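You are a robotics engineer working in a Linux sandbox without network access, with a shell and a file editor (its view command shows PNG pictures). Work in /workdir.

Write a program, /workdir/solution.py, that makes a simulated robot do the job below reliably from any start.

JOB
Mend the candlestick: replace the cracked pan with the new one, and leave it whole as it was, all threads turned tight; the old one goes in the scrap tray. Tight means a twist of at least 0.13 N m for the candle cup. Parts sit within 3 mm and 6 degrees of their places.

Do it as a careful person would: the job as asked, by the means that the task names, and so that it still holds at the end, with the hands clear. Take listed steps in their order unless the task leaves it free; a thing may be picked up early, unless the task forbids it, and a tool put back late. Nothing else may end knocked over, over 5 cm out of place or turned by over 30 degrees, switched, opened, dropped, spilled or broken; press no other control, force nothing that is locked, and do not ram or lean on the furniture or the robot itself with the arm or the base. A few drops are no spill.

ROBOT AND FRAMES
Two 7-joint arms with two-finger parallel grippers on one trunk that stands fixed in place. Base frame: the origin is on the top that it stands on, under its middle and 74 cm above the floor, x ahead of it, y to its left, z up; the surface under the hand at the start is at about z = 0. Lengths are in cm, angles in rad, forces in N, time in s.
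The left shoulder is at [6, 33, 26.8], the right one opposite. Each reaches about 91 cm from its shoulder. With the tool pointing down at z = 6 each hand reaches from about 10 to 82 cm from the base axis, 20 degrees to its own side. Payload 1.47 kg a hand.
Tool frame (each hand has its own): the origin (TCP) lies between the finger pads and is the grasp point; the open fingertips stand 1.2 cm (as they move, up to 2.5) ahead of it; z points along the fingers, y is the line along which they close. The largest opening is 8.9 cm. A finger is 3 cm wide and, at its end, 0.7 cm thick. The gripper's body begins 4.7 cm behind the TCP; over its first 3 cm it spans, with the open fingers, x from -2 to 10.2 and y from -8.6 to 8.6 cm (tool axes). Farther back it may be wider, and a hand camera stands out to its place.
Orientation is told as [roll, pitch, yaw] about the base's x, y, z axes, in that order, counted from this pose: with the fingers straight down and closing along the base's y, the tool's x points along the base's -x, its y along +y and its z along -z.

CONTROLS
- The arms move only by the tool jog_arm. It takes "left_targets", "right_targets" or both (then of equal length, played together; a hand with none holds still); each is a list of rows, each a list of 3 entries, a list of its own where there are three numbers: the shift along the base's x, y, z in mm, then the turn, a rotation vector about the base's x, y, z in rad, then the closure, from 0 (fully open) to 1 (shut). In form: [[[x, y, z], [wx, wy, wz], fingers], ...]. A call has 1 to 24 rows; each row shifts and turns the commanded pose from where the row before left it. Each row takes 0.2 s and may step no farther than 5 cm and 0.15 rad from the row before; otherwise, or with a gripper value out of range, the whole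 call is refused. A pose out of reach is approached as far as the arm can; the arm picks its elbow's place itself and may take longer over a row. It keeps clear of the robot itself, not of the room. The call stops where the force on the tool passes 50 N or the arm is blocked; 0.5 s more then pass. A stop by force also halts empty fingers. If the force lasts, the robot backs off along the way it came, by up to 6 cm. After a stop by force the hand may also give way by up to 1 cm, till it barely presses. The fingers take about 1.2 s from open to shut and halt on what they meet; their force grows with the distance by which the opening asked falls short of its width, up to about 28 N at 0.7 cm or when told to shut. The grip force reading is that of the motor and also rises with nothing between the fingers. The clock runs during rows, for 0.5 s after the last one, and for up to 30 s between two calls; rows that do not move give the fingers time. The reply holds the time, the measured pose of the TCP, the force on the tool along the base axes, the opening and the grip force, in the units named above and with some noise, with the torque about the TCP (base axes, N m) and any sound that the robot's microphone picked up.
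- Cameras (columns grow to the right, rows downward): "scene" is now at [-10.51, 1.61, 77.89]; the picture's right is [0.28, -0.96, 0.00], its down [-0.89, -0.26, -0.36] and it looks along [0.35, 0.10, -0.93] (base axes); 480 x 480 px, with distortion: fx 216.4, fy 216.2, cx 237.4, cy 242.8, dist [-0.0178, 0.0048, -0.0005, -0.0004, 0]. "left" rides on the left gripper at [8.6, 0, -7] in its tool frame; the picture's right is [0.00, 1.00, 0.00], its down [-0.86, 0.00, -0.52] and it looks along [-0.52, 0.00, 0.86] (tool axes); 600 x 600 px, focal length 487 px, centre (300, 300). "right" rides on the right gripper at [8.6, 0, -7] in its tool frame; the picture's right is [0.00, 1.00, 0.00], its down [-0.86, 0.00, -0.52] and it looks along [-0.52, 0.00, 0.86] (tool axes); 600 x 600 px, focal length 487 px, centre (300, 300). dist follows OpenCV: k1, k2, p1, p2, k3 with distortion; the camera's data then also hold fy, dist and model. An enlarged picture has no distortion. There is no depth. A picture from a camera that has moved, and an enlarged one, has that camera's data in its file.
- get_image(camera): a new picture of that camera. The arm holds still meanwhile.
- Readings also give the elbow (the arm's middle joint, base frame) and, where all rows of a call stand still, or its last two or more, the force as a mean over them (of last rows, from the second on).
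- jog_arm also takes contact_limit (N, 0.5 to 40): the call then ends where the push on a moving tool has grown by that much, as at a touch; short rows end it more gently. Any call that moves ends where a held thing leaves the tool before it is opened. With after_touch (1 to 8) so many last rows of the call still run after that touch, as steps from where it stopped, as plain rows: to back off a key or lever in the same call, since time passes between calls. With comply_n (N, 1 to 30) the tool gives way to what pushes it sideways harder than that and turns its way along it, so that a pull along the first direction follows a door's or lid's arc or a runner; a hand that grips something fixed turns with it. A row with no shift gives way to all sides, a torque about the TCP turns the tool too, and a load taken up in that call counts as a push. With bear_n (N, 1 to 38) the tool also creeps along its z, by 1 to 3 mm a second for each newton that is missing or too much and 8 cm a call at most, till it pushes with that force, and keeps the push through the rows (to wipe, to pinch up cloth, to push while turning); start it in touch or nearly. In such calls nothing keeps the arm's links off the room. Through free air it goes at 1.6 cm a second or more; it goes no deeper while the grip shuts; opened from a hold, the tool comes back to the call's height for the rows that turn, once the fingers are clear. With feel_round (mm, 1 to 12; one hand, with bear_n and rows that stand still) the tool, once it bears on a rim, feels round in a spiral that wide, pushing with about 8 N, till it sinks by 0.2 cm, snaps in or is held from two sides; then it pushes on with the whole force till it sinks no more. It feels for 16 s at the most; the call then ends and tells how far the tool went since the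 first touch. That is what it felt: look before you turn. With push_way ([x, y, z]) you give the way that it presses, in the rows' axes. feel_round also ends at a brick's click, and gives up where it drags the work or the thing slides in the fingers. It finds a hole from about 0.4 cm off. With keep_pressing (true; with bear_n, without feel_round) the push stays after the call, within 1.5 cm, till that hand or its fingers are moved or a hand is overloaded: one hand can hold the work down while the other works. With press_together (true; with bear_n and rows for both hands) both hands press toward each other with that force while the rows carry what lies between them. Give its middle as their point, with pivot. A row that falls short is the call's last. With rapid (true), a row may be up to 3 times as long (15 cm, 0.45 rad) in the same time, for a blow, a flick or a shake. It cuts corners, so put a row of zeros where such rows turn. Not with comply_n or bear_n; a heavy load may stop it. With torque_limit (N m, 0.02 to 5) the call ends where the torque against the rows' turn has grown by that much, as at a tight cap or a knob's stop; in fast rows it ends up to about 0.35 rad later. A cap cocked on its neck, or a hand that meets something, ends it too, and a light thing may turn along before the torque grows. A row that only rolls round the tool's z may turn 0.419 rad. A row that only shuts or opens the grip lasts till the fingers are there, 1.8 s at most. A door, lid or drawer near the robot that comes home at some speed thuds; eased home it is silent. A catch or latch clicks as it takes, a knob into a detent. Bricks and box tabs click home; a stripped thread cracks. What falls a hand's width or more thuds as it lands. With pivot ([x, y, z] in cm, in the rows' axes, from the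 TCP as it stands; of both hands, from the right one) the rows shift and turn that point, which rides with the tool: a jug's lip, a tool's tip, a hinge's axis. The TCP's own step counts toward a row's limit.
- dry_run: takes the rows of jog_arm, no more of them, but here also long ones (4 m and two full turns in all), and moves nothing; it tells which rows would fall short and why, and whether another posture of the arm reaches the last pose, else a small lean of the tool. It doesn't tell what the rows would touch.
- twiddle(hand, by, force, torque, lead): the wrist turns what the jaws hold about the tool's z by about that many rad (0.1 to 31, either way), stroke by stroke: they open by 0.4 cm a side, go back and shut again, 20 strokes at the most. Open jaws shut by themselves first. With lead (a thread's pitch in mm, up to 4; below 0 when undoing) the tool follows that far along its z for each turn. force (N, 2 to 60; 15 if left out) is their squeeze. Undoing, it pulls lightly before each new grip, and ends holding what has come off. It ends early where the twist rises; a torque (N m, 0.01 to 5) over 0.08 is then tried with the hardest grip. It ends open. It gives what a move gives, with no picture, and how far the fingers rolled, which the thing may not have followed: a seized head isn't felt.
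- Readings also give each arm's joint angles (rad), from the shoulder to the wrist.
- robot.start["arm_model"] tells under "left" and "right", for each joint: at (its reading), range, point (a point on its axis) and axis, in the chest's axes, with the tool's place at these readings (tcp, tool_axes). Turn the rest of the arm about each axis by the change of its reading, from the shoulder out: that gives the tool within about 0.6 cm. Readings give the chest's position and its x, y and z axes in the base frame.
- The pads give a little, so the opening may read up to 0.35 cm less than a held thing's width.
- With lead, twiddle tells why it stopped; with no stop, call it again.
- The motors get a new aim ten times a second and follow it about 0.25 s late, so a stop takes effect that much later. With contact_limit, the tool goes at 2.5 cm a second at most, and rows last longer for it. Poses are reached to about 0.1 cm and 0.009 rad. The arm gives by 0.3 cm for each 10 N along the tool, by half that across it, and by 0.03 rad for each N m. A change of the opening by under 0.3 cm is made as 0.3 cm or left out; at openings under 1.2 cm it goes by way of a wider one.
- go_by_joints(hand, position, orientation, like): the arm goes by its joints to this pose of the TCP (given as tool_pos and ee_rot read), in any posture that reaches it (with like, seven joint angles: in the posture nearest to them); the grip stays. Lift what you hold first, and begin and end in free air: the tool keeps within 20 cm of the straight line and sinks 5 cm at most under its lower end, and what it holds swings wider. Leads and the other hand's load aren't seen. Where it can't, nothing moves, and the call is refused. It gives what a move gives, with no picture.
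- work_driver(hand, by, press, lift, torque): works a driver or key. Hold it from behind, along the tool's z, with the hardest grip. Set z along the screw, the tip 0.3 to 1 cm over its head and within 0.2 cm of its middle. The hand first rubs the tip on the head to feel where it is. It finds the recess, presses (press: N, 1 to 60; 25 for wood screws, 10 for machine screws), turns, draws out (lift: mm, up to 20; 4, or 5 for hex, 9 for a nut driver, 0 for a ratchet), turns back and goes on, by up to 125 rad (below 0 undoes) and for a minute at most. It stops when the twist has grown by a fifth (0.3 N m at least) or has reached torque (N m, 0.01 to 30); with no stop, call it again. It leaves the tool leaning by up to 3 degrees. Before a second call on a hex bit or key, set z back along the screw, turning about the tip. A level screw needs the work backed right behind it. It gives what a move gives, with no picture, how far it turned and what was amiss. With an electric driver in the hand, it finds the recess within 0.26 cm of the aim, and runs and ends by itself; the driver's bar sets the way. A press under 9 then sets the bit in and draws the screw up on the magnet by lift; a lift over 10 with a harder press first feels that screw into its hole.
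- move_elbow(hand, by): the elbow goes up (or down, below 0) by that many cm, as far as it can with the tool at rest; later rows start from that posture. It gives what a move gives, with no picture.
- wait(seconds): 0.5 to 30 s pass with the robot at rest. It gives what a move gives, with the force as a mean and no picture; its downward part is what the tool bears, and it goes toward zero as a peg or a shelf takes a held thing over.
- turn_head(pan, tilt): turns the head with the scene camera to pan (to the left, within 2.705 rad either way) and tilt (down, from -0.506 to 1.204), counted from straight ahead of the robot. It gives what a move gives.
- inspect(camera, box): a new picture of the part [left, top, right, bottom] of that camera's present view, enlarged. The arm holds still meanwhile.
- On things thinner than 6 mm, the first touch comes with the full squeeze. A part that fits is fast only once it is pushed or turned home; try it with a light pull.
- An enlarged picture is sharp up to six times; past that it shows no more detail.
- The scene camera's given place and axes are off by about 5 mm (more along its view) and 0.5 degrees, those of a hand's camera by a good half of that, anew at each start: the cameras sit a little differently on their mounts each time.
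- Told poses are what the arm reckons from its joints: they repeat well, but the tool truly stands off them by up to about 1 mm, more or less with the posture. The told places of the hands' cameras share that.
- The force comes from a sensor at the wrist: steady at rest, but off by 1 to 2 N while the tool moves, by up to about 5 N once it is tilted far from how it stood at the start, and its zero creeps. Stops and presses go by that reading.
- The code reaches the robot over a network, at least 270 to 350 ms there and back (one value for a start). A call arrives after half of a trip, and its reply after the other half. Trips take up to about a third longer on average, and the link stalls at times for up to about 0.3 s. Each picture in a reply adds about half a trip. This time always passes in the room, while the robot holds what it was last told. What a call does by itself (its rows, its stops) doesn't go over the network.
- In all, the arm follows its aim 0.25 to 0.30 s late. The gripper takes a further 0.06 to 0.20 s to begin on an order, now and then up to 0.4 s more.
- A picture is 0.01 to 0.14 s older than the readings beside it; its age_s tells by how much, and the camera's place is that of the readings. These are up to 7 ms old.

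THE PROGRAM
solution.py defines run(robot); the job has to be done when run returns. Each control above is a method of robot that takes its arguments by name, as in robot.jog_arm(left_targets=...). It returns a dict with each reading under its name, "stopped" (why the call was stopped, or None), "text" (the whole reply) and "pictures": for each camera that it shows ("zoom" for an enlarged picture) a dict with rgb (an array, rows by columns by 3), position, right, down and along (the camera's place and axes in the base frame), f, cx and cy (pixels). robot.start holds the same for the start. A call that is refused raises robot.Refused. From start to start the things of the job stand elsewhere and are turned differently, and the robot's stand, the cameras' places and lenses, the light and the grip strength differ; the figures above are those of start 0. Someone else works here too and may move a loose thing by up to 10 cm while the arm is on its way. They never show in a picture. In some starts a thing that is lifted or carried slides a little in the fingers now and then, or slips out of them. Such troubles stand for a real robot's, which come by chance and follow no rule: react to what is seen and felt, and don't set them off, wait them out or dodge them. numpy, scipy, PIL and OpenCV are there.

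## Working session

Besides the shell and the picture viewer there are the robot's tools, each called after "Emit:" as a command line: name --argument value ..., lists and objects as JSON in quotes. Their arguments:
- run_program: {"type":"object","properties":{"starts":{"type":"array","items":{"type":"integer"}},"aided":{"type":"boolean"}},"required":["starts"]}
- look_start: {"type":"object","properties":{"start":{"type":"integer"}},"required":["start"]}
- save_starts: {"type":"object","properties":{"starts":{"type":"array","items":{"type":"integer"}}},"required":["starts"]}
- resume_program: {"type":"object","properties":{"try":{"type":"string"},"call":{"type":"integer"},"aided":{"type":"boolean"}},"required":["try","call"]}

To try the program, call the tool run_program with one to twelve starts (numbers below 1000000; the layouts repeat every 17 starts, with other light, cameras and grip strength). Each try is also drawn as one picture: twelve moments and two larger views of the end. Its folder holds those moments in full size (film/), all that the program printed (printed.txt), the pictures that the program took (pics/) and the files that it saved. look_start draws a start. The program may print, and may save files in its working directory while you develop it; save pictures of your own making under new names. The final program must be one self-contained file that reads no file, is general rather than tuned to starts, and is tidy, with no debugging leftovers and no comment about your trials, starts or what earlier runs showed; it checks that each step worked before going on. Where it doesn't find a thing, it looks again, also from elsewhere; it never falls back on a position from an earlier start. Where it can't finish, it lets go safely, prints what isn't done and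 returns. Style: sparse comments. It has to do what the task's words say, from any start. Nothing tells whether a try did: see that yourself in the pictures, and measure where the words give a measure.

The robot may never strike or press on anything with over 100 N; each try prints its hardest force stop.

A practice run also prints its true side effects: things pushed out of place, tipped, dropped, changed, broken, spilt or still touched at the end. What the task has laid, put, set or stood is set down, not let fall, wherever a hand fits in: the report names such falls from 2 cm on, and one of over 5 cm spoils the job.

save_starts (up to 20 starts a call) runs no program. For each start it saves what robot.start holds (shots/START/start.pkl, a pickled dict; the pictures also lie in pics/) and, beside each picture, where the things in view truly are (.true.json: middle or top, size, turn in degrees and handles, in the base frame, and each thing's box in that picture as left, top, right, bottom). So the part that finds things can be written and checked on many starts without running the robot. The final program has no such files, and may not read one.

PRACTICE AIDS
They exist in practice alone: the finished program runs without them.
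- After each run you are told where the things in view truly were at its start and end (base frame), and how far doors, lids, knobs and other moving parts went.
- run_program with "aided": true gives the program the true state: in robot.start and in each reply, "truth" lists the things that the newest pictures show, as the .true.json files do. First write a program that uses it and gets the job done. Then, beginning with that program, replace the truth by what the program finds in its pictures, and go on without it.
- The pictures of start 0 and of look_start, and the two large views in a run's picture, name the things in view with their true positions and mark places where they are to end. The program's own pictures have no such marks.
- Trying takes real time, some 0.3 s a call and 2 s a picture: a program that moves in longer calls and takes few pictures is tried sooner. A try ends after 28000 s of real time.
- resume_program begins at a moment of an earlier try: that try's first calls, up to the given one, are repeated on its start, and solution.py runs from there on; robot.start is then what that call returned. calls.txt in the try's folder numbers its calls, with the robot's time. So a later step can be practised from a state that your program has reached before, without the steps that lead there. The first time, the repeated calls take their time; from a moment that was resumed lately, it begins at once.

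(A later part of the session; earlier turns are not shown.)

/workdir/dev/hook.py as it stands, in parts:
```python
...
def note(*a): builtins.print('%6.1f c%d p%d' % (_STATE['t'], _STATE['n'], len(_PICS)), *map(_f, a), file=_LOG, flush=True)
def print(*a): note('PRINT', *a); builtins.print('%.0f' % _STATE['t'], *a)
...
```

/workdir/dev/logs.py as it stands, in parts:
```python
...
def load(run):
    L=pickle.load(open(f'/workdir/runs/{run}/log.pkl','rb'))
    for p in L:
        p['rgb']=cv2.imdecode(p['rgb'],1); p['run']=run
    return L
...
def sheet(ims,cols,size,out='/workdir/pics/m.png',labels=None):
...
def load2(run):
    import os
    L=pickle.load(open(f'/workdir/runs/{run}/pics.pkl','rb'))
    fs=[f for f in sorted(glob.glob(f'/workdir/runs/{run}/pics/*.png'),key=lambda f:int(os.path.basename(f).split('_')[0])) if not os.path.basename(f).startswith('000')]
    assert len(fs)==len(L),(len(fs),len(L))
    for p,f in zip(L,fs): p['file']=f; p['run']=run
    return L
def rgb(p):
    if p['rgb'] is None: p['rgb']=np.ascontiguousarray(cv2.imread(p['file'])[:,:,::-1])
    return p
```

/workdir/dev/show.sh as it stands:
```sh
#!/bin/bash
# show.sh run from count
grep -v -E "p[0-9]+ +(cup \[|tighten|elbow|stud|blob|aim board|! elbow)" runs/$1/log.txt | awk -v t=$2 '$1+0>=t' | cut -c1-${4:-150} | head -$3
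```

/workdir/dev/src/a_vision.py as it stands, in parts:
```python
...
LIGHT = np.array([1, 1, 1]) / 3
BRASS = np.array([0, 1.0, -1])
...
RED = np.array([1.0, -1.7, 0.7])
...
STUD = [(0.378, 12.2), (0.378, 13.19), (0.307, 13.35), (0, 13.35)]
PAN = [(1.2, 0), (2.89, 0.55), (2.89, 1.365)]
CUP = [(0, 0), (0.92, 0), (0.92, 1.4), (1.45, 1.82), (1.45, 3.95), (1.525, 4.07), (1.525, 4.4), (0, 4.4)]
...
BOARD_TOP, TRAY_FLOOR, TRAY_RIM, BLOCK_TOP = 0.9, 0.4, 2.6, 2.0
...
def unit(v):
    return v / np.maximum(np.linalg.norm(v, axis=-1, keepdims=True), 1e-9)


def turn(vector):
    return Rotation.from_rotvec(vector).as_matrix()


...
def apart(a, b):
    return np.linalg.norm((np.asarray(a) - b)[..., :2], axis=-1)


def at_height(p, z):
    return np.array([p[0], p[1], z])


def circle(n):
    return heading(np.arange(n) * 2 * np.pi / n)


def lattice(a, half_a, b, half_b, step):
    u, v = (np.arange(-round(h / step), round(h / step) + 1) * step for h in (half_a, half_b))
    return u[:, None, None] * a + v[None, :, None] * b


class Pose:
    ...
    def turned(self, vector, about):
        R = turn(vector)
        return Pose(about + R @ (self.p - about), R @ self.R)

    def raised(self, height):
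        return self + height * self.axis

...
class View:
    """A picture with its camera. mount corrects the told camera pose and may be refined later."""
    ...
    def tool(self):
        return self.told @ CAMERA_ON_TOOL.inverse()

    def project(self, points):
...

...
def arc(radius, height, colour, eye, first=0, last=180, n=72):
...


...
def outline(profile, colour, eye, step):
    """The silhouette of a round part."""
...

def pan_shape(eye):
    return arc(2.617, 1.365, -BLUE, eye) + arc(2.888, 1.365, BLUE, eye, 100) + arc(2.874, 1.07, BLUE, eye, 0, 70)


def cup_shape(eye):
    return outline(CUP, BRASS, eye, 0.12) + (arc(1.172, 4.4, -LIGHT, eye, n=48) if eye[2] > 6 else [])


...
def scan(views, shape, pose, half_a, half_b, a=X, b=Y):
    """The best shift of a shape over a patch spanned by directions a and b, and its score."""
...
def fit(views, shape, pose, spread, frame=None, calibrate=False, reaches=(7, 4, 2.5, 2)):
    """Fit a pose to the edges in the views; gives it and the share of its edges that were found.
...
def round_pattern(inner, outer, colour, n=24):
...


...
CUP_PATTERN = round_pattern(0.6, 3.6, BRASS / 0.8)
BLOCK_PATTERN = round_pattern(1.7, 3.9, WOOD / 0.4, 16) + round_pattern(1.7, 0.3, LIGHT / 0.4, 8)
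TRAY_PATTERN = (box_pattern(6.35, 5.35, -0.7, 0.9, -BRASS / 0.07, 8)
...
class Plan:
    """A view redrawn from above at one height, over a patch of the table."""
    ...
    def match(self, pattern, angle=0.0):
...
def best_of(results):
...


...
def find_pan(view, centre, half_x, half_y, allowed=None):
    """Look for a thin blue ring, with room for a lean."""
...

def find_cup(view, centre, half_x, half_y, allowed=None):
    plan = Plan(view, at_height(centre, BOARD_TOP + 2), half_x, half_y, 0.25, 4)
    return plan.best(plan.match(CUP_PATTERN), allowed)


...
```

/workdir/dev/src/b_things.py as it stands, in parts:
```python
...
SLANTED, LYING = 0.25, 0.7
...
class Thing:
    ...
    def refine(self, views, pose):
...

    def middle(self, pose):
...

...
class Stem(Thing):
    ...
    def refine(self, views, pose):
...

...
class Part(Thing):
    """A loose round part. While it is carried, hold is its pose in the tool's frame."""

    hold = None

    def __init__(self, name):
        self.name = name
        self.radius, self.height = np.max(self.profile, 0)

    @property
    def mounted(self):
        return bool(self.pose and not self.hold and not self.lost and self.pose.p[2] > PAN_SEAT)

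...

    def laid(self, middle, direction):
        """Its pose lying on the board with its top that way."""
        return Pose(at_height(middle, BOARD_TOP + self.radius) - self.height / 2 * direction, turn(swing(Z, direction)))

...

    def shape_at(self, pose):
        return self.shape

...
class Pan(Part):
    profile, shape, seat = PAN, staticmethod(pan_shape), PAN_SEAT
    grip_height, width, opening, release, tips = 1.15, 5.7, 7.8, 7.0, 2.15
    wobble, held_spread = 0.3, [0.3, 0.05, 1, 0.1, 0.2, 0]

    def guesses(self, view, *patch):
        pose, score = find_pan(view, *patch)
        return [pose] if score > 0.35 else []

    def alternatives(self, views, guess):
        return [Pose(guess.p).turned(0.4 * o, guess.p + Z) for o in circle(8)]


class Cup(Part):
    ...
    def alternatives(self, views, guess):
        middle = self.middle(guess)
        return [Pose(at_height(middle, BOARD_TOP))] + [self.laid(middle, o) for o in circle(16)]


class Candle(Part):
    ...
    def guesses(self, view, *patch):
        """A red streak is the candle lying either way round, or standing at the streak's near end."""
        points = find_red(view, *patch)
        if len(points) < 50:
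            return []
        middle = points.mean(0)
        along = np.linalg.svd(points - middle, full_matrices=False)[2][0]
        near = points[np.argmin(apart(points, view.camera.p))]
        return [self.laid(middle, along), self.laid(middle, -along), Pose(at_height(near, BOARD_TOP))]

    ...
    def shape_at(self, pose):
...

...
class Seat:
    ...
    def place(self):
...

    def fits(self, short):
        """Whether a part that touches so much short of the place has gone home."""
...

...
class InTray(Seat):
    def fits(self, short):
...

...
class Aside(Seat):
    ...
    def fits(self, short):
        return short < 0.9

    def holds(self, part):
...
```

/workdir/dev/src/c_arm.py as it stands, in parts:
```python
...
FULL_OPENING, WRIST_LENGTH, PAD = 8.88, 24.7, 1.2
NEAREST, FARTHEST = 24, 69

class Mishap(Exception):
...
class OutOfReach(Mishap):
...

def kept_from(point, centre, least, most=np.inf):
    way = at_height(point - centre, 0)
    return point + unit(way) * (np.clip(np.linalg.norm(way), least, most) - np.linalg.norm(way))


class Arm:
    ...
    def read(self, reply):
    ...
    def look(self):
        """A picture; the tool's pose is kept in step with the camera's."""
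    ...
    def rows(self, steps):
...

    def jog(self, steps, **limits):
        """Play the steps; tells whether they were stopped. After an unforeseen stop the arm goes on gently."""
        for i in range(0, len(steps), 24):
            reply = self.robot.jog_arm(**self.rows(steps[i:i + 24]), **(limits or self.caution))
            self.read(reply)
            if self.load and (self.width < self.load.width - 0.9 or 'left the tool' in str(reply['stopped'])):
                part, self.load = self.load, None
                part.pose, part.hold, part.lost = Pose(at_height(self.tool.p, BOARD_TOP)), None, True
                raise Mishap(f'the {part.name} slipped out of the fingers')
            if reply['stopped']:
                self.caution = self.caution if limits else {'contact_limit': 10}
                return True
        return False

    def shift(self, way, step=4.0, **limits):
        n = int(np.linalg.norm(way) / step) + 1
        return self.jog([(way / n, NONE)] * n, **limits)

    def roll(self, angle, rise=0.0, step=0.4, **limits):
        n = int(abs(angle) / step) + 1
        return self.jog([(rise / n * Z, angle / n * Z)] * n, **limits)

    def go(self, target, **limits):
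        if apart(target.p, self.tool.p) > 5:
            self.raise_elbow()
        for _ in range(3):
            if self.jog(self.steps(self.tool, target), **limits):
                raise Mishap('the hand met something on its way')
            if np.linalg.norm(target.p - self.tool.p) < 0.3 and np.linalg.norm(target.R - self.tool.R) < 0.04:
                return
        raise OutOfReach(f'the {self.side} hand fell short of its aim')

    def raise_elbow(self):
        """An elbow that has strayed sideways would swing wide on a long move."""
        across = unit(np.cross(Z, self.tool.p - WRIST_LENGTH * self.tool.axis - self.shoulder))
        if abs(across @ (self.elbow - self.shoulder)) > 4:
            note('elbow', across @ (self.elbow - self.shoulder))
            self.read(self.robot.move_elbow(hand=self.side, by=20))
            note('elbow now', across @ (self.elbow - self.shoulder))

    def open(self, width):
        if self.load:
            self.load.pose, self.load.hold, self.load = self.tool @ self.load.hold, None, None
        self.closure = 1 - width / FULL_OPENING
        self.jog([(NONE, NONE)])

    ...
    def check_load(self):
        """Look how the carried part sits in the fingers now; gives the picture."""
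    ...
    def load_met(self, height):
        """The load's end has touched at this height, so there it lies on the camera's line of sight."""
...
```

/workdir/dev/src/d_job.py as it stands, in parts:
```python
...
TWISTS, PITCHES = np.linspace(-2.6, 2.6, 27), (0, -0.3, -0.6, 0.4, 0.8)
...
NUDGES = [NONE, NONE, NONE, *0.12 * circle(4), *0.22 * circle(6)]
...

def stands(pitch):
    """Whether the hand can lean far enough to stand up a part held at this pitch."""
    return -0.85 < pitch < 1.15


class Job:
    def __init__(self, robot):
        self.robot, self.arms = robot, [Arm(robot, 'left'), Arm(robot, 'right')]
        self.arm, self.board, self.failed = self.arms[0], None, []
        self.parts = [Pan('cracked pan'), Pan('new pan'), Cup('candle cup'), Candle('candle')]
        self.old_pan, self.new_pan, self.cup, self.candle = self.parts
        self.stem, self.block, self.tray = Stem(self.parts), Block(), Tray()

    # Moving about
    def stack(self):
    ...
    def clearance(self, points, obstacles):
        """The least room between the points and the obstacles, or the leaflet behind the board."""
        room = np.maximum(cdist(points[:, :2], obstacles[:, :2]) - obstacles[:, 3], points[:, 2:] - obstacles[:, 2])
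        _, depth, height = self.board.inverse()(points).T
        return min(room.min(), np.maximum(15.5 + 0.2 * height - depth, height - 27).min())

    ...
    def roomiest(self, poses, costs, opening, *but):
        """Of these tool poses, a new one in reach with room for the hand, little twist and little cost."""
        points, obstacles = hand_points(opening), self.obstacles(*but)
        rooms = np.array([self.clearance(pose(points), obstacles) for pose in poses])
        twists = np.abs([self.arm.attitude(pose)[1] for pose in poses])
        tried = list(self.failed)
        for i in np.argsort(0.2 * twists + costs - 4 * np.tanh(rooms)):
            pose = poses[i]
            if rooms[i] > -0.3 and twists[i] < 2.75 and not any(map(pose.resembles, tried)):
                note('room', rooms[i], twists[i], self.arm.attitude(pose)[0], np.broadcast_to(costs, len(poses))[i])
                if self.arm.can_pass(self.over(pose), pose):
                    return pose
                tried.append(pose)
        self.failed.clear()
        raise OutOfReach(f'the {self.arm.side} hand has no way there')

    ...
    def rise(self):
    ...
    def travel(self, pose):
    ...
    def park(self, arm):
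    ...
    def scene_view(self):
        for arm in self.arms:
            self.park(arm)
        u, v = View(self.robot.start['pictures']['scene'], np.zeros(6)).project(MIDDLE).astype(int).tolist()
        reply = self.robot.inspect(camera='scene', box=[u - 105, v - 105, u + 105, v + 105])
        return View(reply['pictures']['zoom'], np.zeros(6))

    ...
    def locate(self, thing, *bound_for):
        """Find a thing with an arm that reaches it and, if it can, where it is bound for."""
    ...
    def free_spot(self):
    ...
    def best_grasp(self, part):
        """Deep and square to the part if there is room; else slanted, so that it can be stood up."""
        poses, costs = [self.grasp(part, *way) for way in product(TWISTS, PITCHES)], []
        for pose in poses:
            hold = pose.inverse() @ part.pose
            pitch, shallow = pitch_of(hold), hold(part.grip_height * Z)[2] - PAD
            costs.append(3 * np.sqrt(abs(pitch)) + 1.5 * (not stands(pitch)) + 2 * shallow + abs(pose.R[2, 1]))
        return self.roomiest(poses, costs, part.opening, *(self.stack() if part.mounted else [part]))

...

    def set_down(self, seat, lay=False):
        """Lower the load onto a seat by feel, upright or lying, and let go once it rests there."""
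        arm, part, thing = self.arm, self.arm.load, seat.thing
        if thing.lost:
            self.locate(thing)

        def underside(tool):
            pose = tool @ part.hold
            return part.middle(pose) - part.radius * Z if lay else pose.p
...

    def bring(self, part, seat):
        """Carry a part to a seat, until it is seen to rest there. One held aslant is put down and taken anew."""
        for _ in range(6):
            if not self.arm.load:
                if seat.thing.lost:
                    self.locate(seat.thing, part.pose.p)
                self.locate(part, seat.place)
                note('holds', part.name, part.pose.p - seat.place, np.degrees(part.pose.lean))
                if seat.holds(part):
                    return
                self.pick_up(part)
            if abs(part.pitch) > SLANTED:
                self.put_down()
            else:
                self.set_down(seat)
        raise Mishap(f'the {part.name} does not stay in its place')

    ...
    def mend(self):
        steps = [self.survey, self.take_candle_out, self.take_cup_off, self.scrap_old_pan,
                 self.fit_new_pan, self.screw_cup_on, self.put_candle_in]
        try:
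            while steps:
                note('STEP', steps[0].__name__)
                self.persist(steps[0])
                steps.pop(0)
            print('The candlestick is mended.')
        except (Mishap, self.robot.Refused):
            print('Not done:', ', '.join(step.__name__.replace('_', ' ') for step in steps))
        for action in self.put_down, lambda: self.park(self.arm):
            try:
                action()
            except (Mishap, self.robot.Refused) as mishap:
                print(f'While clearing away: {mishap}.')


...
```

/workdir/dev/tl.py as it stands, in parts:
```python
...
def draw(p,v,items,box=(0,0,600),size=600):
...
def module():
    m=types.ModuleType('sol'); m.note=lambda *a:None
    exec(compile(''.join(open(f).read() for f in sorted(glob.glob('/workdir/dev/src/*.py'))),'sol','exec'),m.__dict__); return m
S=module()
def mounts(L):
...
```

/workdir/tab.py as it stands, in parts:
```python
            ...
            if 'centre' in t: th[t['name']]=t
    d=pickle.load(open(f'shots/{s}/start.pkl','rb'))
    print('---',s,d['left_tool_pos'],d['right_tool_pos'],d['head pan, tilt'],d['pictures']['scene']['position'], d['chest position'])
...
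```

View /workdir/pics/m.png

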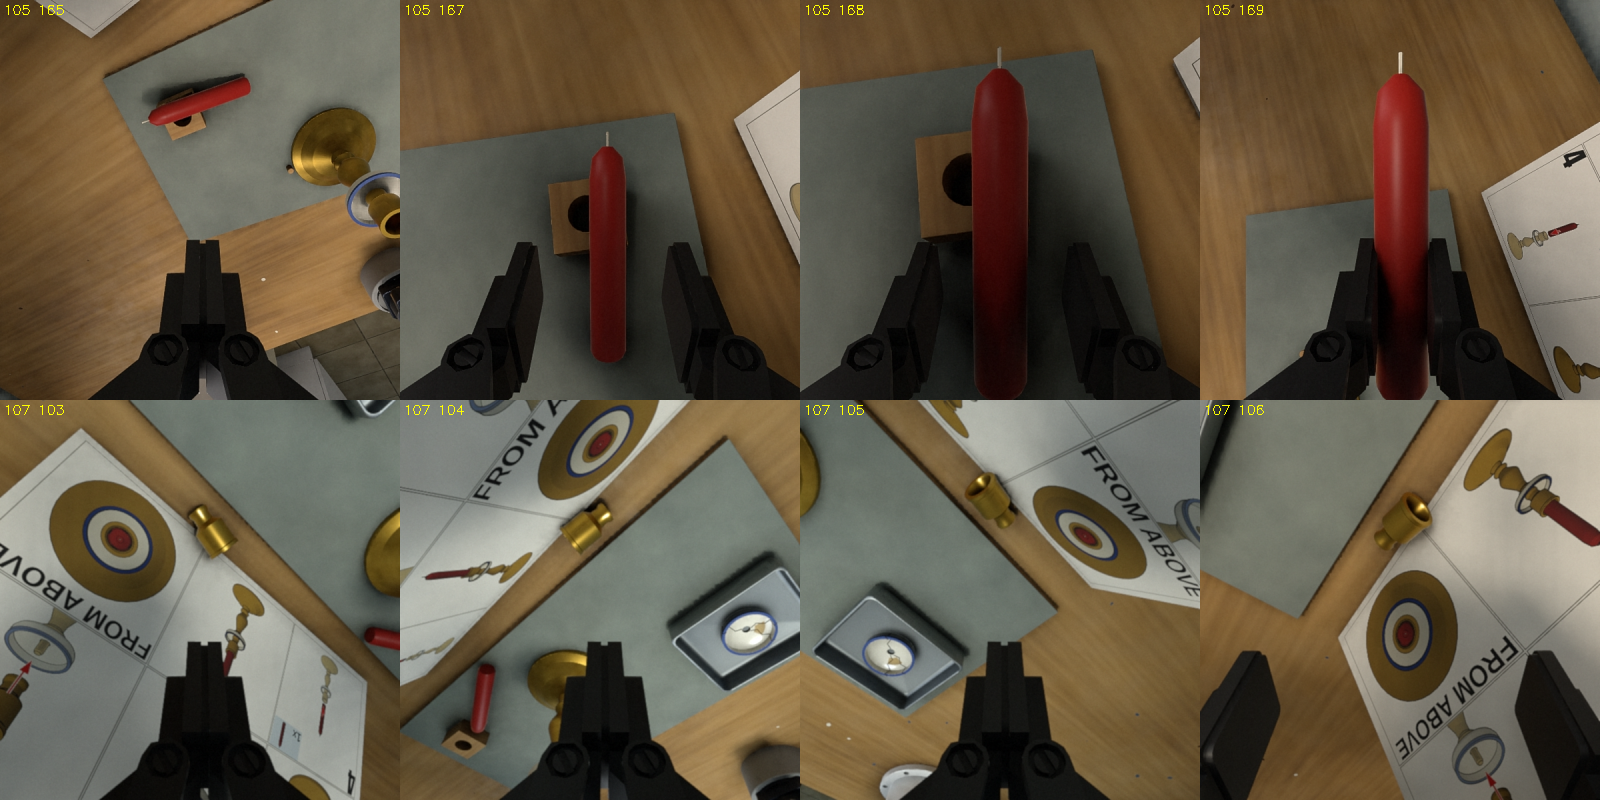

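```bash
cd /workdir && dev/show.sh 024_start104 582 12 | grep -v "elbow"; cat > /tmp/v.py <<'E'
import sys; sys.path[:0]=['dev']
from logs import *
ims=[];lab=[]
for run,idx in (('024_start104',[56,57,58,65,156,157,158,168]),):
    L=load2(run)
    for i in idx: ims.append(rgb(L[i])['rgb']); lab.append(run[-3:]+' '+str(i))
sheet(ims,4,450,labels=lab)
E
python /tmp/v.py
```

```text
 582.6 c384 p156   ! (heard: thud)
 582.6 c384 p156 DROP cracked pan [ 24.32 -10.57  19.72]
 584.7 c385 p156 PRINT The cracked pan slipped out of the fingers.
 592.4 c391 p159 examine cracked pan [ 25.72 -10.6    1.4 ] 37.396 0.035 [ 1.41 -0.06  0.5 ]
 600.0 c397 p162 examine candlestick [23.8  -2.67  0.9 ] 0.000 0.766 [ 0.02  0.01 -0.  ]
 606.5 c403 p165 examine cracked pan [22.73 -4.44 12.69] 24.927 0.064 [-1.07 -1.76 -0.01]
 622.7 c415 p171 examine cracked pan [25.11 -0.73  1.36] 32.954 0.099 [-1.09 -1.58  0.46]
 630.1 c421 p174 examine cracked pan [22.63 -0.12  0.6 ] 28.068 0.109 [ 1.12  1.03 -0.3 ]
 649.1 c430 p178 examine cracked pan [26.61 -0.15  1.  ] 25.170 0.096 [-0.39  1.85  0.1 ]
 663.5 c442 p184 examine cracked pan [20.86 -2.6   0.49] 22.590 0.114 [ 0.86  2.7  -0.41]
 673.0 c449 p187 examine cracked pan [28.16 11.49  0.77] 9.593 0.100 [ 0.76 -0.81 -0.13]
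 680.4 c455 p190 examine cracked pan [28.24 11.39  0.91] 8.276 0.112 [ 0.74 -0.91  0.01]
```

View /workdir/pics/m.png

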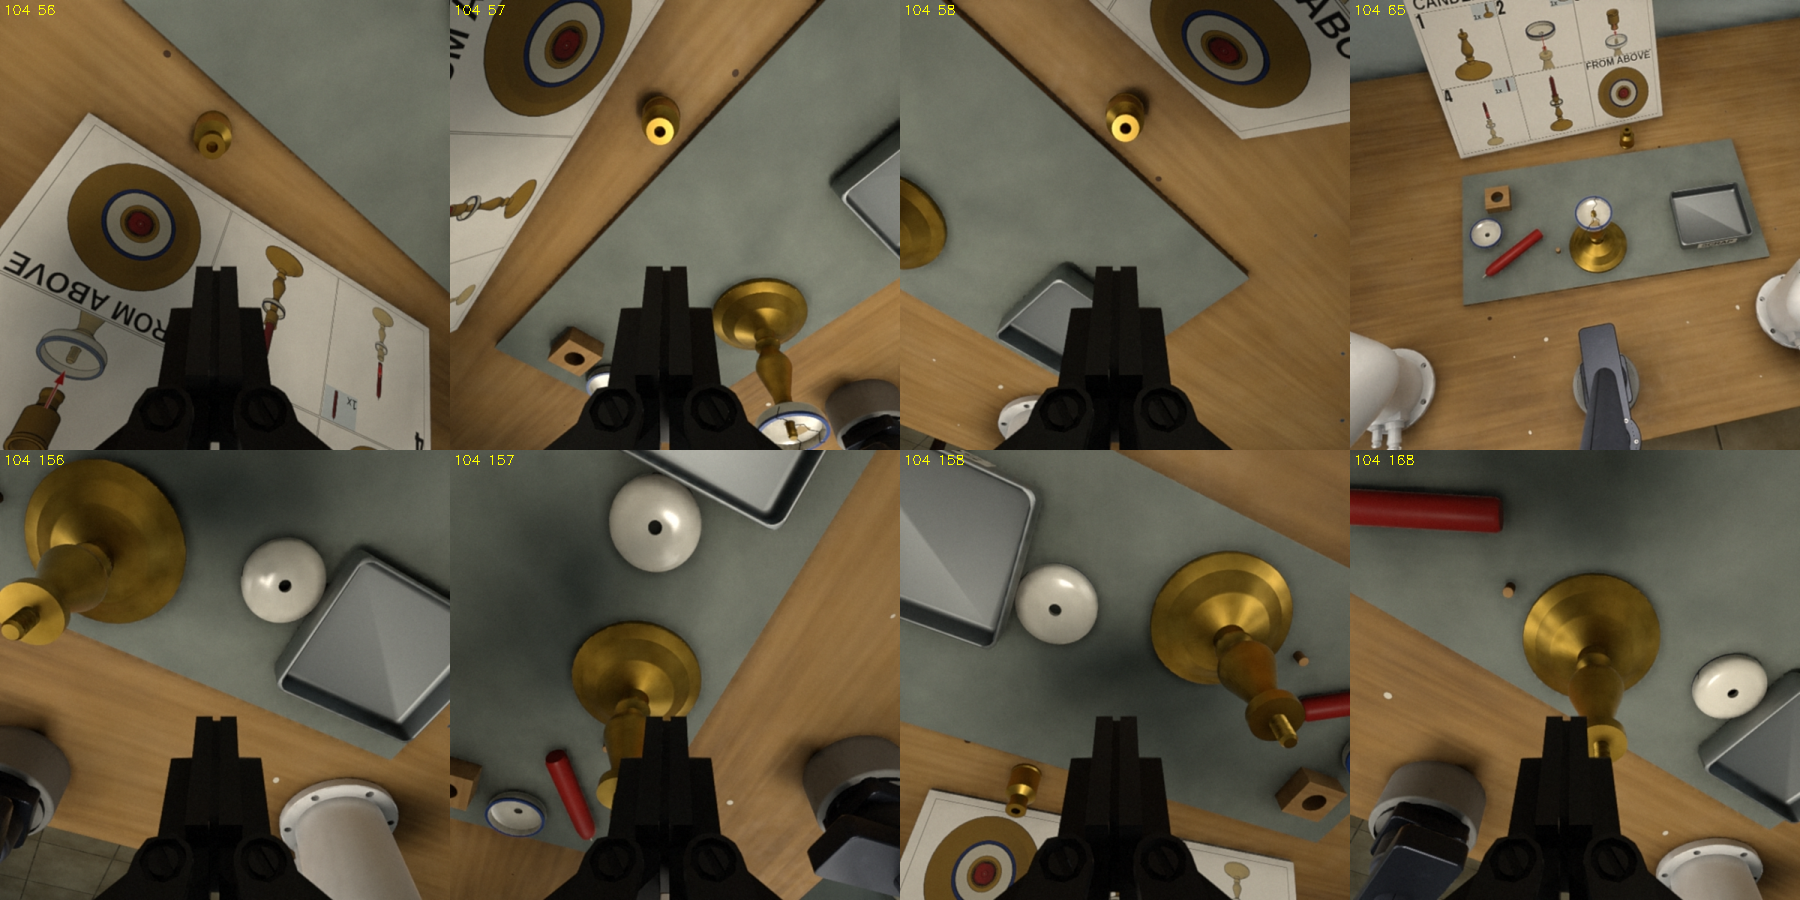

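```bash
cd /workdir && cat > /tmp/v.py <<'E'
import sys,pickle; sys.path[:0]=['dev']
from tl import *
ims=[]
for s in range(17):
    st=pickle.load(open(f'shots/{s}/start.pkl','rb')); p=st['pictures']['scene']; v=S.View(p,np.zeros(6))
    g=S.lattice(-X,45,-Y,110,0.4)+[30,0,0]
    im=cv2.remap(p['rgb'],v.project(g).astype(np.float32),None,cv2.INTER_LINEAR); im=(255*(im/255.)**0.7).astype(np.uint8)
    for y in (-80,-70,-60,60,70,80): cv2.line(im,(int((110-y)/.4),0),(int((110-y)/.4),230),(0,255,0) if abs(y)!=70 else (255,0,0),1)
    cv2.putText(im,str(s),(3,15),0,.6,(255,255,0),2); ims.append(im)
ims.append(0*ims[0])
cv2.imwrite('pics/m.png',np.vstack([np.hstack(ims[i:i+3]) for i in range(0,18,3)])[:,:,::-1])
E
python /tmp/v.py
```

```text
(no output)
```

View /workdir/pics/m.png

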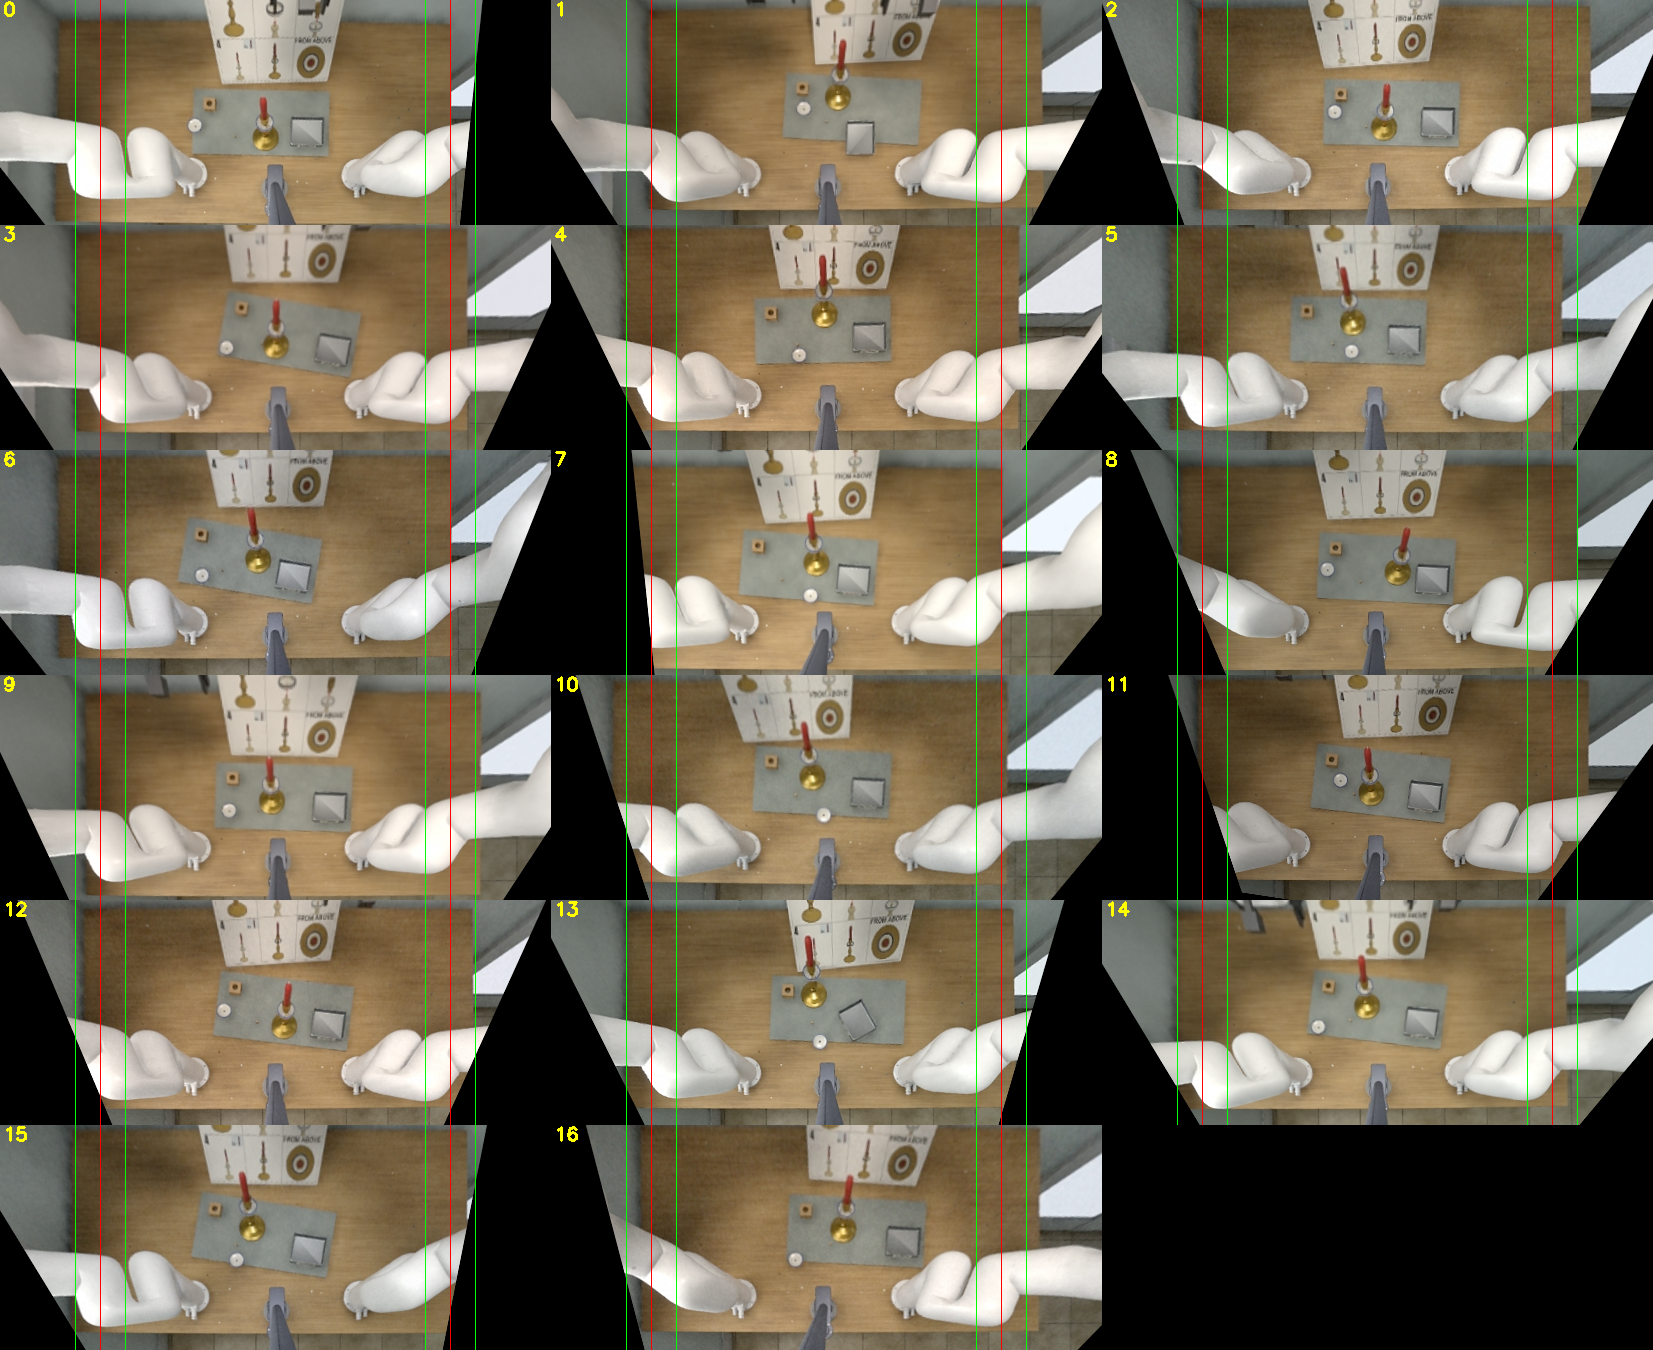

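```bash
cd /workdir && python - <<'E'
import pickle
print([tuple(round(pickle.load(open(f'shots/{s}/start.pkl','rb'))[k+'_elbow'][1]) for k in('left','right')) for s in range(17)])
def sub(path, old, new):
    s=open(path).read(); assert s.count(old)==1,(path,old,s.count(old)); open(path,'w').write(s.replace(old,new))
A,B,C,D=('dev/src/'+n for n in('a_vision.py','b_things.py','c_arm.py','d_job.py'))

# elbow guard
s=open(C).read(); a=s.index('    def jog(self'); b=s.index('    def shift(self')
s=s[:a]+'''    def jog(self, steps, **limits):
        """Play the steps; tells whether they were stopped. After an unforeseen stop the arm goes on gently."""
        while steps:
            n = self.safe_count(steps[:24])
            batch, steps, before = steps[:n], steps[n:], abs(self.elbow[1])
            reply = self.robot.jog_arm(**self.rows(batch), **(limits or self.caution))
            self.read(reply)
            if self.load and (self.width < self.load.width - 0.9 or 'left the tool' in str(reply['stopped'])):
                part, self.load = self.load, None
                part.pose, part.hold, part.lost = Pose(at_height(self.tool.p, BOARD_TOP)), None, True
                raise Mishap(f'the {part.name} slipped out of the fingers')
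            if reply['stopped']:
                self.caution = self.caution if limits else {'contact_limit': 10}
                return True
            if abs(self.elbow[1]) > max(before + 0.3, ELBOW_LIMIT):
                self.read(self.robot.jog_arm(**self.rows([(-way, -vector) for way, vector in batch[::-1]])))
                raise OutOfReach(f'the {self.side} elbow would swing too wide')
        return False

    def safe_count(self, steps):
        """How many steps can't swing the elbow past its limit. One that has strayed sideways is raised first."""
        sway = np.cumsum([np.linalg.norm(way) + 28 * np.linalg.norm(np.cross(vector, self.tool.axis))
                          for way, vector in steps])
        across = unit(np.cross(Z, wrist_of(self.tool) - self.shoulder))
        if sway[-1] > 6 and abs(across @ (self.elbow - self.shoulder)) > 7:
            note('elbow', across @ (self.elbow - self.shoulder), self.elbow)
            self.read(self.robot.move_elbow(hand=self.side, by=20))
            note('elbow now', across @ (self.elbow - self.shoulder), self.elbow)
        return max(1, np.searchsorted(sway, ELBOW_LIMIT + 2 - abs(self.elbow[1])))

'''+s[b:]
a=s.index('    def raise_elbow('); b=s.index('    def open(')
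s=s[:a]+s[b:]
s=s.replace('''        if apart(target.p, self.tool.p) > 5:
            self.raise_elbow()
''','')
s=s.replace("NEAREST, FARTHEST = 24, 69","NEAREST, FARTHEST, ELBOW_LIMIT = 24, 69, 57")
s=s.replace('''def kept_from(''','''def wrist_of(tool):
    return tool.p - WRIST_LENGTH * tool.axis


def kept_from(''')
open(C,'w').write(s)

# shapes and search for upside-down parts
sub(A,'''def pan_shape(eye):
    return arc(2.617''','''def pan_shape(eye):
    if eye[2] < 0:
        return outline(PAN, LIGHT, eye, 0.2) + arc(0.45, 0, -LIGHT, eye, n=20)
    return arc(2.617''')
sub(A,"PAN = [(1.2, 0), (2.89, 0.55), (2.89, 1.365)]","PAN = [(0, 0), (1.2, 0), (2.2, 0.25), (2.75, 0.62), (2.89, 1.0), (2.89, 1.365), (0, 1.365)]")
sub(A,'''    return outline(CUP, BRASS, eye, 0.12) + (arc(1.172, 4.4, -LIGHT, eye, n=48) if eye[2] > 6 else [])
''','''    top = arc(1.172, 4.4, -LIGHT, eye, n=48) if eye[2] > 6 else []
    bottom = arc(0.38, 0, -LIGHT, eye, n=16) + arc(0.9, 0, LIGHT, eye, 0, 80, 32) if eye[2] < -8 else []
    return outline(CUP, BRASS, eye, 0.12) + top + bottom
''')
sub(A,"BLOCK_PATTERN = ","DOME_PATTERN = round_pattern(2.2, 3.5, LIGHT / 0.4) + round_pattern(1.3, 0, LIGHT / 0.4, 8)\nBLOCK_PATTERN = ")
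sub(A,'''def find_cup(view''','''def find_dome(view, centre, half_x, half_y, allowed=None):
    plan = Plan(view, at_height(centre, BOARD_TOP + 1), half_x, half_y, 0.15, 4)
    return plan.best(plan.match(DOME_PATTERN), allowed)


def find_cup(view''')

s=open(B).read(); a=s.index('    def laid(self'); b=s.index('    def shape_at(self')
s=s[:a]+'''    def half_height(self, tilt):
        return abs(np.cos(tilt)) * self.height / 2 + abs(np.sin(tilt)) * self.radius

    def resting(self, middle, tilt=0.0, toward=X):
        """Its pose on the board, with its top tilted that way."""
        R = turn(tilt * np.cross(Z, toward))
        return Pose(at_height(middle, BOARD_TOP + self.half_height(tilt)), R).raised(-self.height / 2)

    def measure(self, views, guess):
        """Where it is not plainly upright, try how else it may rest, on the board or on the table."""
        best = self.refine(views, scan(views, self.shape_at(guess), guess, 2, 2)[0])
        if best[1] < 0.55 or best[0].lean > LYING:
            starts = [pose + drop * Z for pose in self.alternatives(views, guess) for drop in (0, -BOARD_TOP)]
            scans = sorted((scan(views, self.shape_at(pose), pose, 2.5, 2.5) for pose in starts), key=lambda s: -s[1])
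            best = best_of([best] + [self.refine(views, pose) for pose, _ in scans[:5]])
            if best[0].lean > LYING:
                pose = best[0].turned(np.pi * unit(np.cross(Z, best[0].axis)), self.middle(best[0]))
                best = best_of([best, self.refine(views, pose)])
        return best

'''+s[b:]
s=s.replace('''        pose, score = find_pan(view, *patch)
        return [pose] if score > 0.35 else []

    def alternatives(self, views, guess):
        return [Pose(guess.p).turned(0.4 * o, guess.p + Z) for o in circle(8)]
''','''        ring, ring_score = find_pan(view, *patch)
        dome, dome_score = find_dome(view, *patch)
        note('blob', ring.p, ring_score, dome, dome_score)
        return [ring] * int(ring_score > 0.35) + [self.resting(dome, np.pi)] * int(dome_score > 0.5)

    def alternatives(self, views, guess):
        ways = [(0, X), (np.pi, X), *product((0.35, 0.8, np.pi - 0.35), circle(8))]
        return [self.resting(self.middle(guess), *way) for way in ways]
''')
s=s.replace('''        middle = self.middle(guess)
        return [Pose(at_height(middle, BOARD_TOP))] + [self.laid(middle, o) for o in circle(16)]
''','''        ways = [(0, X), (np.pi, X), *product([np.pi / 2], circle(16))]
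        return [self.resting(self.middle(guess), *way) for way in ways]
''')
s=s.replace('''"""A red streak is the candle lying either way round, or standing at the streak's near end."""''','''"""A red streak is the candle lying along it, or standing at its near end."""''')
s=s.replace("return [self.laid(middle, along), self.laid(middle, -along), Pose(at_height(near, BOARD_TOP))]","return [self.resting(middle, np.pi / 2, along), self.resting(near)]")
s=s.replace("    hold = None\n","    hold, tip_over = None, np.pi / 2\n")
s=s.replace("    wobble, held_spread = 0.3, [0.3, 0.05, 1, 0.1, 0.2, 0]\n","    wobble, held_spread, tip_over = 0.3, [0.3, 0.05, 1, 0.1, 0.2, 0], 1.3\n")
s=s.replace('''    def half_height(self''','''    def next_tilt(self, pitch):
        """The least tilt at which a hand can put it down, held at this pitch: upright, tipped over or as it is."""
        for tilt in 0, np.copysign(self.tip_over, pitch):
            if -0.85 < pitch - tilt < (1.3 if tilt else 1.15):
                return tilt
        return pitch

    def half_height(self''')
s=s.replace("        return short < 0.9\n","        return short < (0.7 if self.rim else 1.5)\n")
open(B,'w').write(s)

s=open(D).read()
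a=s.index('def stands('); b=s.index('class Job:'); s=s[:a]+s[b:]
s=s.replace("return min(room.min(), np.maximum(15.5 + 0.2 * height - depth, height - 27).min())","return min(room.min(), 1 + 0.25 * np.maximum(15.5 + 0.4 * height - depth, height - 27).min())")
s=s.replace('''        tried = list(self.failed)
        for i in np.argsort(0.2 * twists + costs - 4 * np.tanh(rooms)):''','''        cramp = (30 - np.linalg.norm([wrist_of(pose) - self.arm.shoulder for pose in poses], axis=1)).clip(0)
        tried = list(self.failed)
        for i in np.argsort(0.2 * twists + 0.25 * cramp + costs - 4 * np.tanh(rooms)):''')
s=s.replace("costs.append(3 * np.sqrt(abs(pitch)) + 1.5 * (not stands(pitch)) + 2 * shallow + abs(pose.R[2, 1]))","costs.append(3 * np.sqrt(abs(pitch)) + 1.3 * abs(part.next_tilt(pitch)) + 2 * shallow + abs(pose.R[2, 1]))")
a=s.index('    def set_down('); b=s.index('    def bring(')
s=s[:a]+'''    def set_down(self, seat, tilt=0.0):
        """Lower the load onto a seat by feel and let go once it rests there. A tilted one points outward."""
        arm, part, thing = self.arm, self.arm.load, seat.thing
        if thing.lost:
            self.locate(thing)

        def underside(tool):
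            pose = tool @ part.hold
            return part.middle(pose) - part.half_height(tilt) * Z if tilt else pose.p

        def tool_at(twist, height=0.0):
            pose = arm.pose(seat.place, twist, part.pitch - tilt)
            return pose + (seat.place + height * Z - underside(pose))

        poses, but = [tool_at(twist) for twist in TWISTS], self.stack() if thing in self.stack() else []
        twist = TWISTS[poses.index(self.roomiest(poses, -np.sin(tilt) * np.cos(TWISTS), part.release, *but))]
        self.travel(tool_at(twist))
        for nudge in NUDGES if seat.rim else NUDGES[:2]:
            arm.go(tool_at(twist, seat.rim + 2.5), contact_limit=5)
            pose, quality = thing.refine([arm.check_load()], thing.pose)
            note('aim', thing.name, pose.p - thing.pose.p, quality)
            if quality < 0.2 or apart(pose.p, thing.pose.p) > 0.6:
                break
            thing.pose = Pose(at_height(pose.p, thing.pose.p[2]), thing.pose.R)
            for _ in range(2 if seat.rim else 0):
                arm.go(tool_at(twist, seat.rim + 0.5) + nudge, contact_limit=5)
                arm.look()
            touched = arm.shift((seat.place[2] - 2 - underside(arm.tool)[2]) * Z, 0.2, contact_limit=3)
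            short = underside(arm.tool)[2] - seat.place[2]
            note('lowered', part.name, touched, short, underside(arm.tool) - seat.place, tilt)
            if touched and seat.fits(short):
                arm.open(part.opening if tilt else part.release)
                arm.shift(2 * Z, 0.5)
                self.rise()
                return
            if touched and seat.rim:
                arm.load_met(seat.place[2] + seat.rim)
            arm.shift((seat.rim + 1.5 - min(short, seat.rim)) * Z)
        thing.lost = True
        raise Mishap(f'the {thing.name} does not take the {part.name}')

    def put_down(self):
        part = self.arm.load
        if part:
            self.set_down(self.free_spot(), part.next_tilt(part.pitch))

'''+s[b:]
s=s.replace('''        for action in self.put_down, lambda: self.park(self.arm):
            try:
                action()
            except (Mishap, self.robot.Refused) as mishap:
                print(f'While clearing away: {mishap}.')
''','''        for action in self.put_down, self.rise, lambda: self.arm.shift(8 * Z):
            try:
                action()
            except (Mishap, self.robot.Refused) as mishap:
                print(f'While clearing away: {mishap}.')
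''')
open(D,'w').write(s)
E
cat > /tmp/t.py <<'E'
import sys,time; sys.path[:0]=['dev']
from tl import *
np.set_printoptions(suppress=True,precision=2)
ims=[]
cases=[('024_start104',59,S.Cup,(45,-12.3)),('024_start104',159,S.Pan,(26,-14)),('024_start105',167,S.Candle,(37.5,16)),('024_start107',106,S.Cup,(47,-8))]
for run,k,cls,xy in cases:
    L=load2(run); M=mounts(L); ps=[rgb(p) for p in L[k-3:k]]; vs=[S.View(p,M[p['cam']]) for p in ps]
    part=cls('x'); g=S.Pose([*xy,.9])
    if cls is S.Pan: print([S.find_dome(v,g.p,14,14) for v in vs])
    t=time.time(); pose,q=part.measure(vs,g); print(run,pose.p,part.middle(pose),np.degrees(pose.lean),q,time.time()-t)
    for p,v in zip(ps,vs):
        u=np.clip(v.project(part.middle(pose)).astype(int)-100,0,400); ims.append(draw(p,v,[(part.shape_at(pose),pose)],(u[0],u[1],200),330))
sheet(ims,6,300)
E
python /tmp/t.py
```

```text
[(49, -35), (38, -45), (34, -45), (40, -41), (40, -39), (46, -36), (49, -32), (44, -37), (31, -52), (46, -37), (40, -36), (40, -43), (40, -41), (40, -36), (47, -39), (51, -31), (30, -46)]
024_start104 [ 45.52 -12.22   4.46] [ 45.54 -12.23   2.26] 179.30258274492124 0.6785837782865414 2.02534818649292
[(array([ 26.45, -14.15,   1.9 ]), np.float32(0.9625644)), (array([ 26.75, -14.15,   1.9 ]), np.float32(0.95910645)), (array([ 26.75, -14.3 ,   1.9 ]), np.float32(0.9665523))]
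024_start104 [ 26.77 -14.23   2.67] [ 26.77 -14.25   1.99] 178.14628599199216 0.6952662721893491 2.3128390312194824
024_start105 [39.1   6.1   1.85] [40.69 11.12  3.6 ] 71.68184445118551 0.6774424941921646 0.8247630596160889
024_start107 [47.34 -9.17  0.76] [47.7  -7.11  1.45] 71.92265736650815 0.6147527868074554 2.274893045425415
```

View /workdir/pics/m.png

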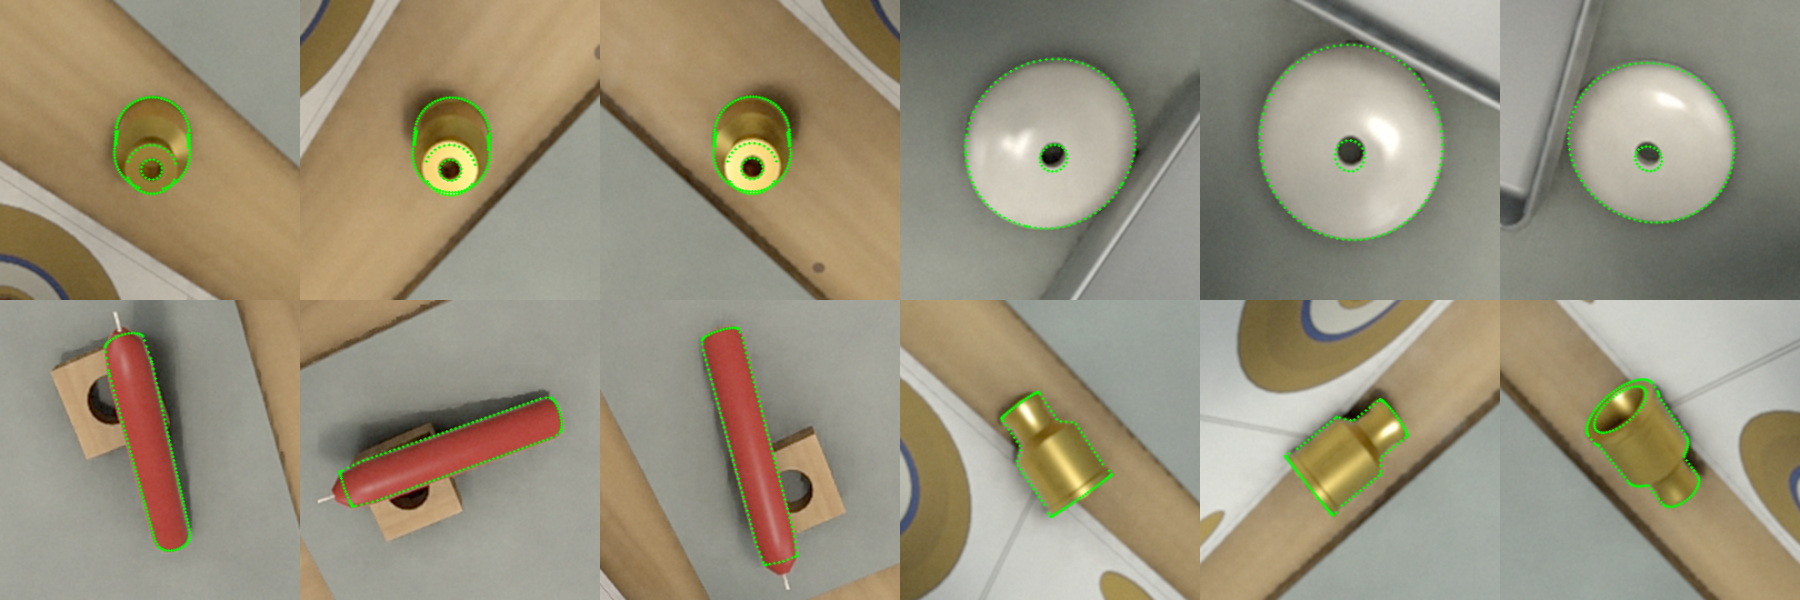

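```bash
cd /workdir && cat > /tmp/t.py <<'E'
import sys,time; sys.path[:0]=['dev']
from tl import *
np.set_printoptions(suppress=True,precision=2)
ims=[]
L=load2('024_start104'); M=mounts(L)
sets=[[rgb(p) for p in L[k-3:k]] for k in (159,168,171)]
V=[[S.View(p,M[p['cam']]) for p in ps] for ps in sets]
pan=S.Pan('x'); g=pan.resting(np.array([26.8,-14.2,0]),np.pi)
for prof,hz in (([(0,0),(1.2,0),(2.2,.25),(2.75,.62),(2.89,1.0),(2.89,1.365),(0,1.365)],0),([(0,0),(1.2,0),(2.89,.55),(2.89,1.365),(0,1.365)],0),([(0,0),(1.6,0),(2.5,.3),(2.89,.7),(2.89,1.365),(0,1.365)],0.1),([(0,0),(1.6,0),(2.6,.25),(2.89,.6),(2.89,1.365),(0,1.365)],0.15),([(0,0),(1.6,0),(2.6,.25),(2.92,.6),(2.92,1.365),(0,1.365)],0.15)):
    sh=lambda eye:S.outline(prof,LIGHT,eye,.2)+S.arc(.4,hz,-LIGHT,eye,n=20)
    for vs in V[0],V[0]+V[1]:
        pose,q=S.fit(vs,sh,g,[1,1,.5,.3,.3,.3],S.Pose(pan.middle(g)),reaches=(12,8,4,2.5,2)); print(pan.middle(pose),np.degrees(pose.lean).round(1),q.round(2),end=' | ')
    print()
pose,q=S.fit(V[0],sh,g,[1,1,0,0,0,0])
for p,v in list(zip(sets[0]+sets[1],V[0]+V[1]))[1:5]:
    u=np.clip(v.project(pan.middle(pose)).astype(int)-75,0,450); ims.append(draw(p,v,[(sh,pose)],(u[0],u[1],150),450))
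L=load2('024_start105'); M=mounts(L); ps=[rgb(p) for p in L[164:168]]; vs=[S.View(p,M[p['cam']]) for p in ps]
c=S.Candle('c'); pose,q=c.measure(vs[:3],S.Pose([37.5,16,.9]))
prof=[(0,0),(0.9,0),(0.976,0.3),(0.976,9.9),(0.86,10.9),(0.25,11.8),(0,11.8)]
sh=lambda eye:S.outline(prof,RED,eye,.15)
pose,q=S.fit(vs,sh,pose,[1,1,.5,.3,.3,.3],S.Pose(c.middle(pose))); print(q)
for p,v in zip(ps,vs):
    u=np.clip(v.project(pose((0,0,10))).astype(int)-50,0,500); ims.append(draw(p,v,[(sh,pose)],(u[0],u[1],100),450))
sheet(ims,4,450)
E
python /tmp/t.py
```

```text
[ 26.78 -14.24   1.99] 177.6 0.69 | [ 26.77 -14.25   1.99] 177.8 0.66 | 
[ 26.78 -14.3    1.62] 178.6 0.75 | [ 26.77 -14.31   1.61] 178.7 0.74 | 
[ 26.78 -14.3    1.75] 179.1 0.78 | [ 26.77 -14.31   1.75] 179.1 0.77 | 
[ 26.78 -14.3    1.67] 178.5 0.79 | [ 26.78 -14.31   1.67] 178.5 0.76 | 
[ 26.78 -14.3    1.58] 179.3 0.67 | [ 26.77 -14.3    1.57] 179.7 0.68 | 
0.7290836653386454
```

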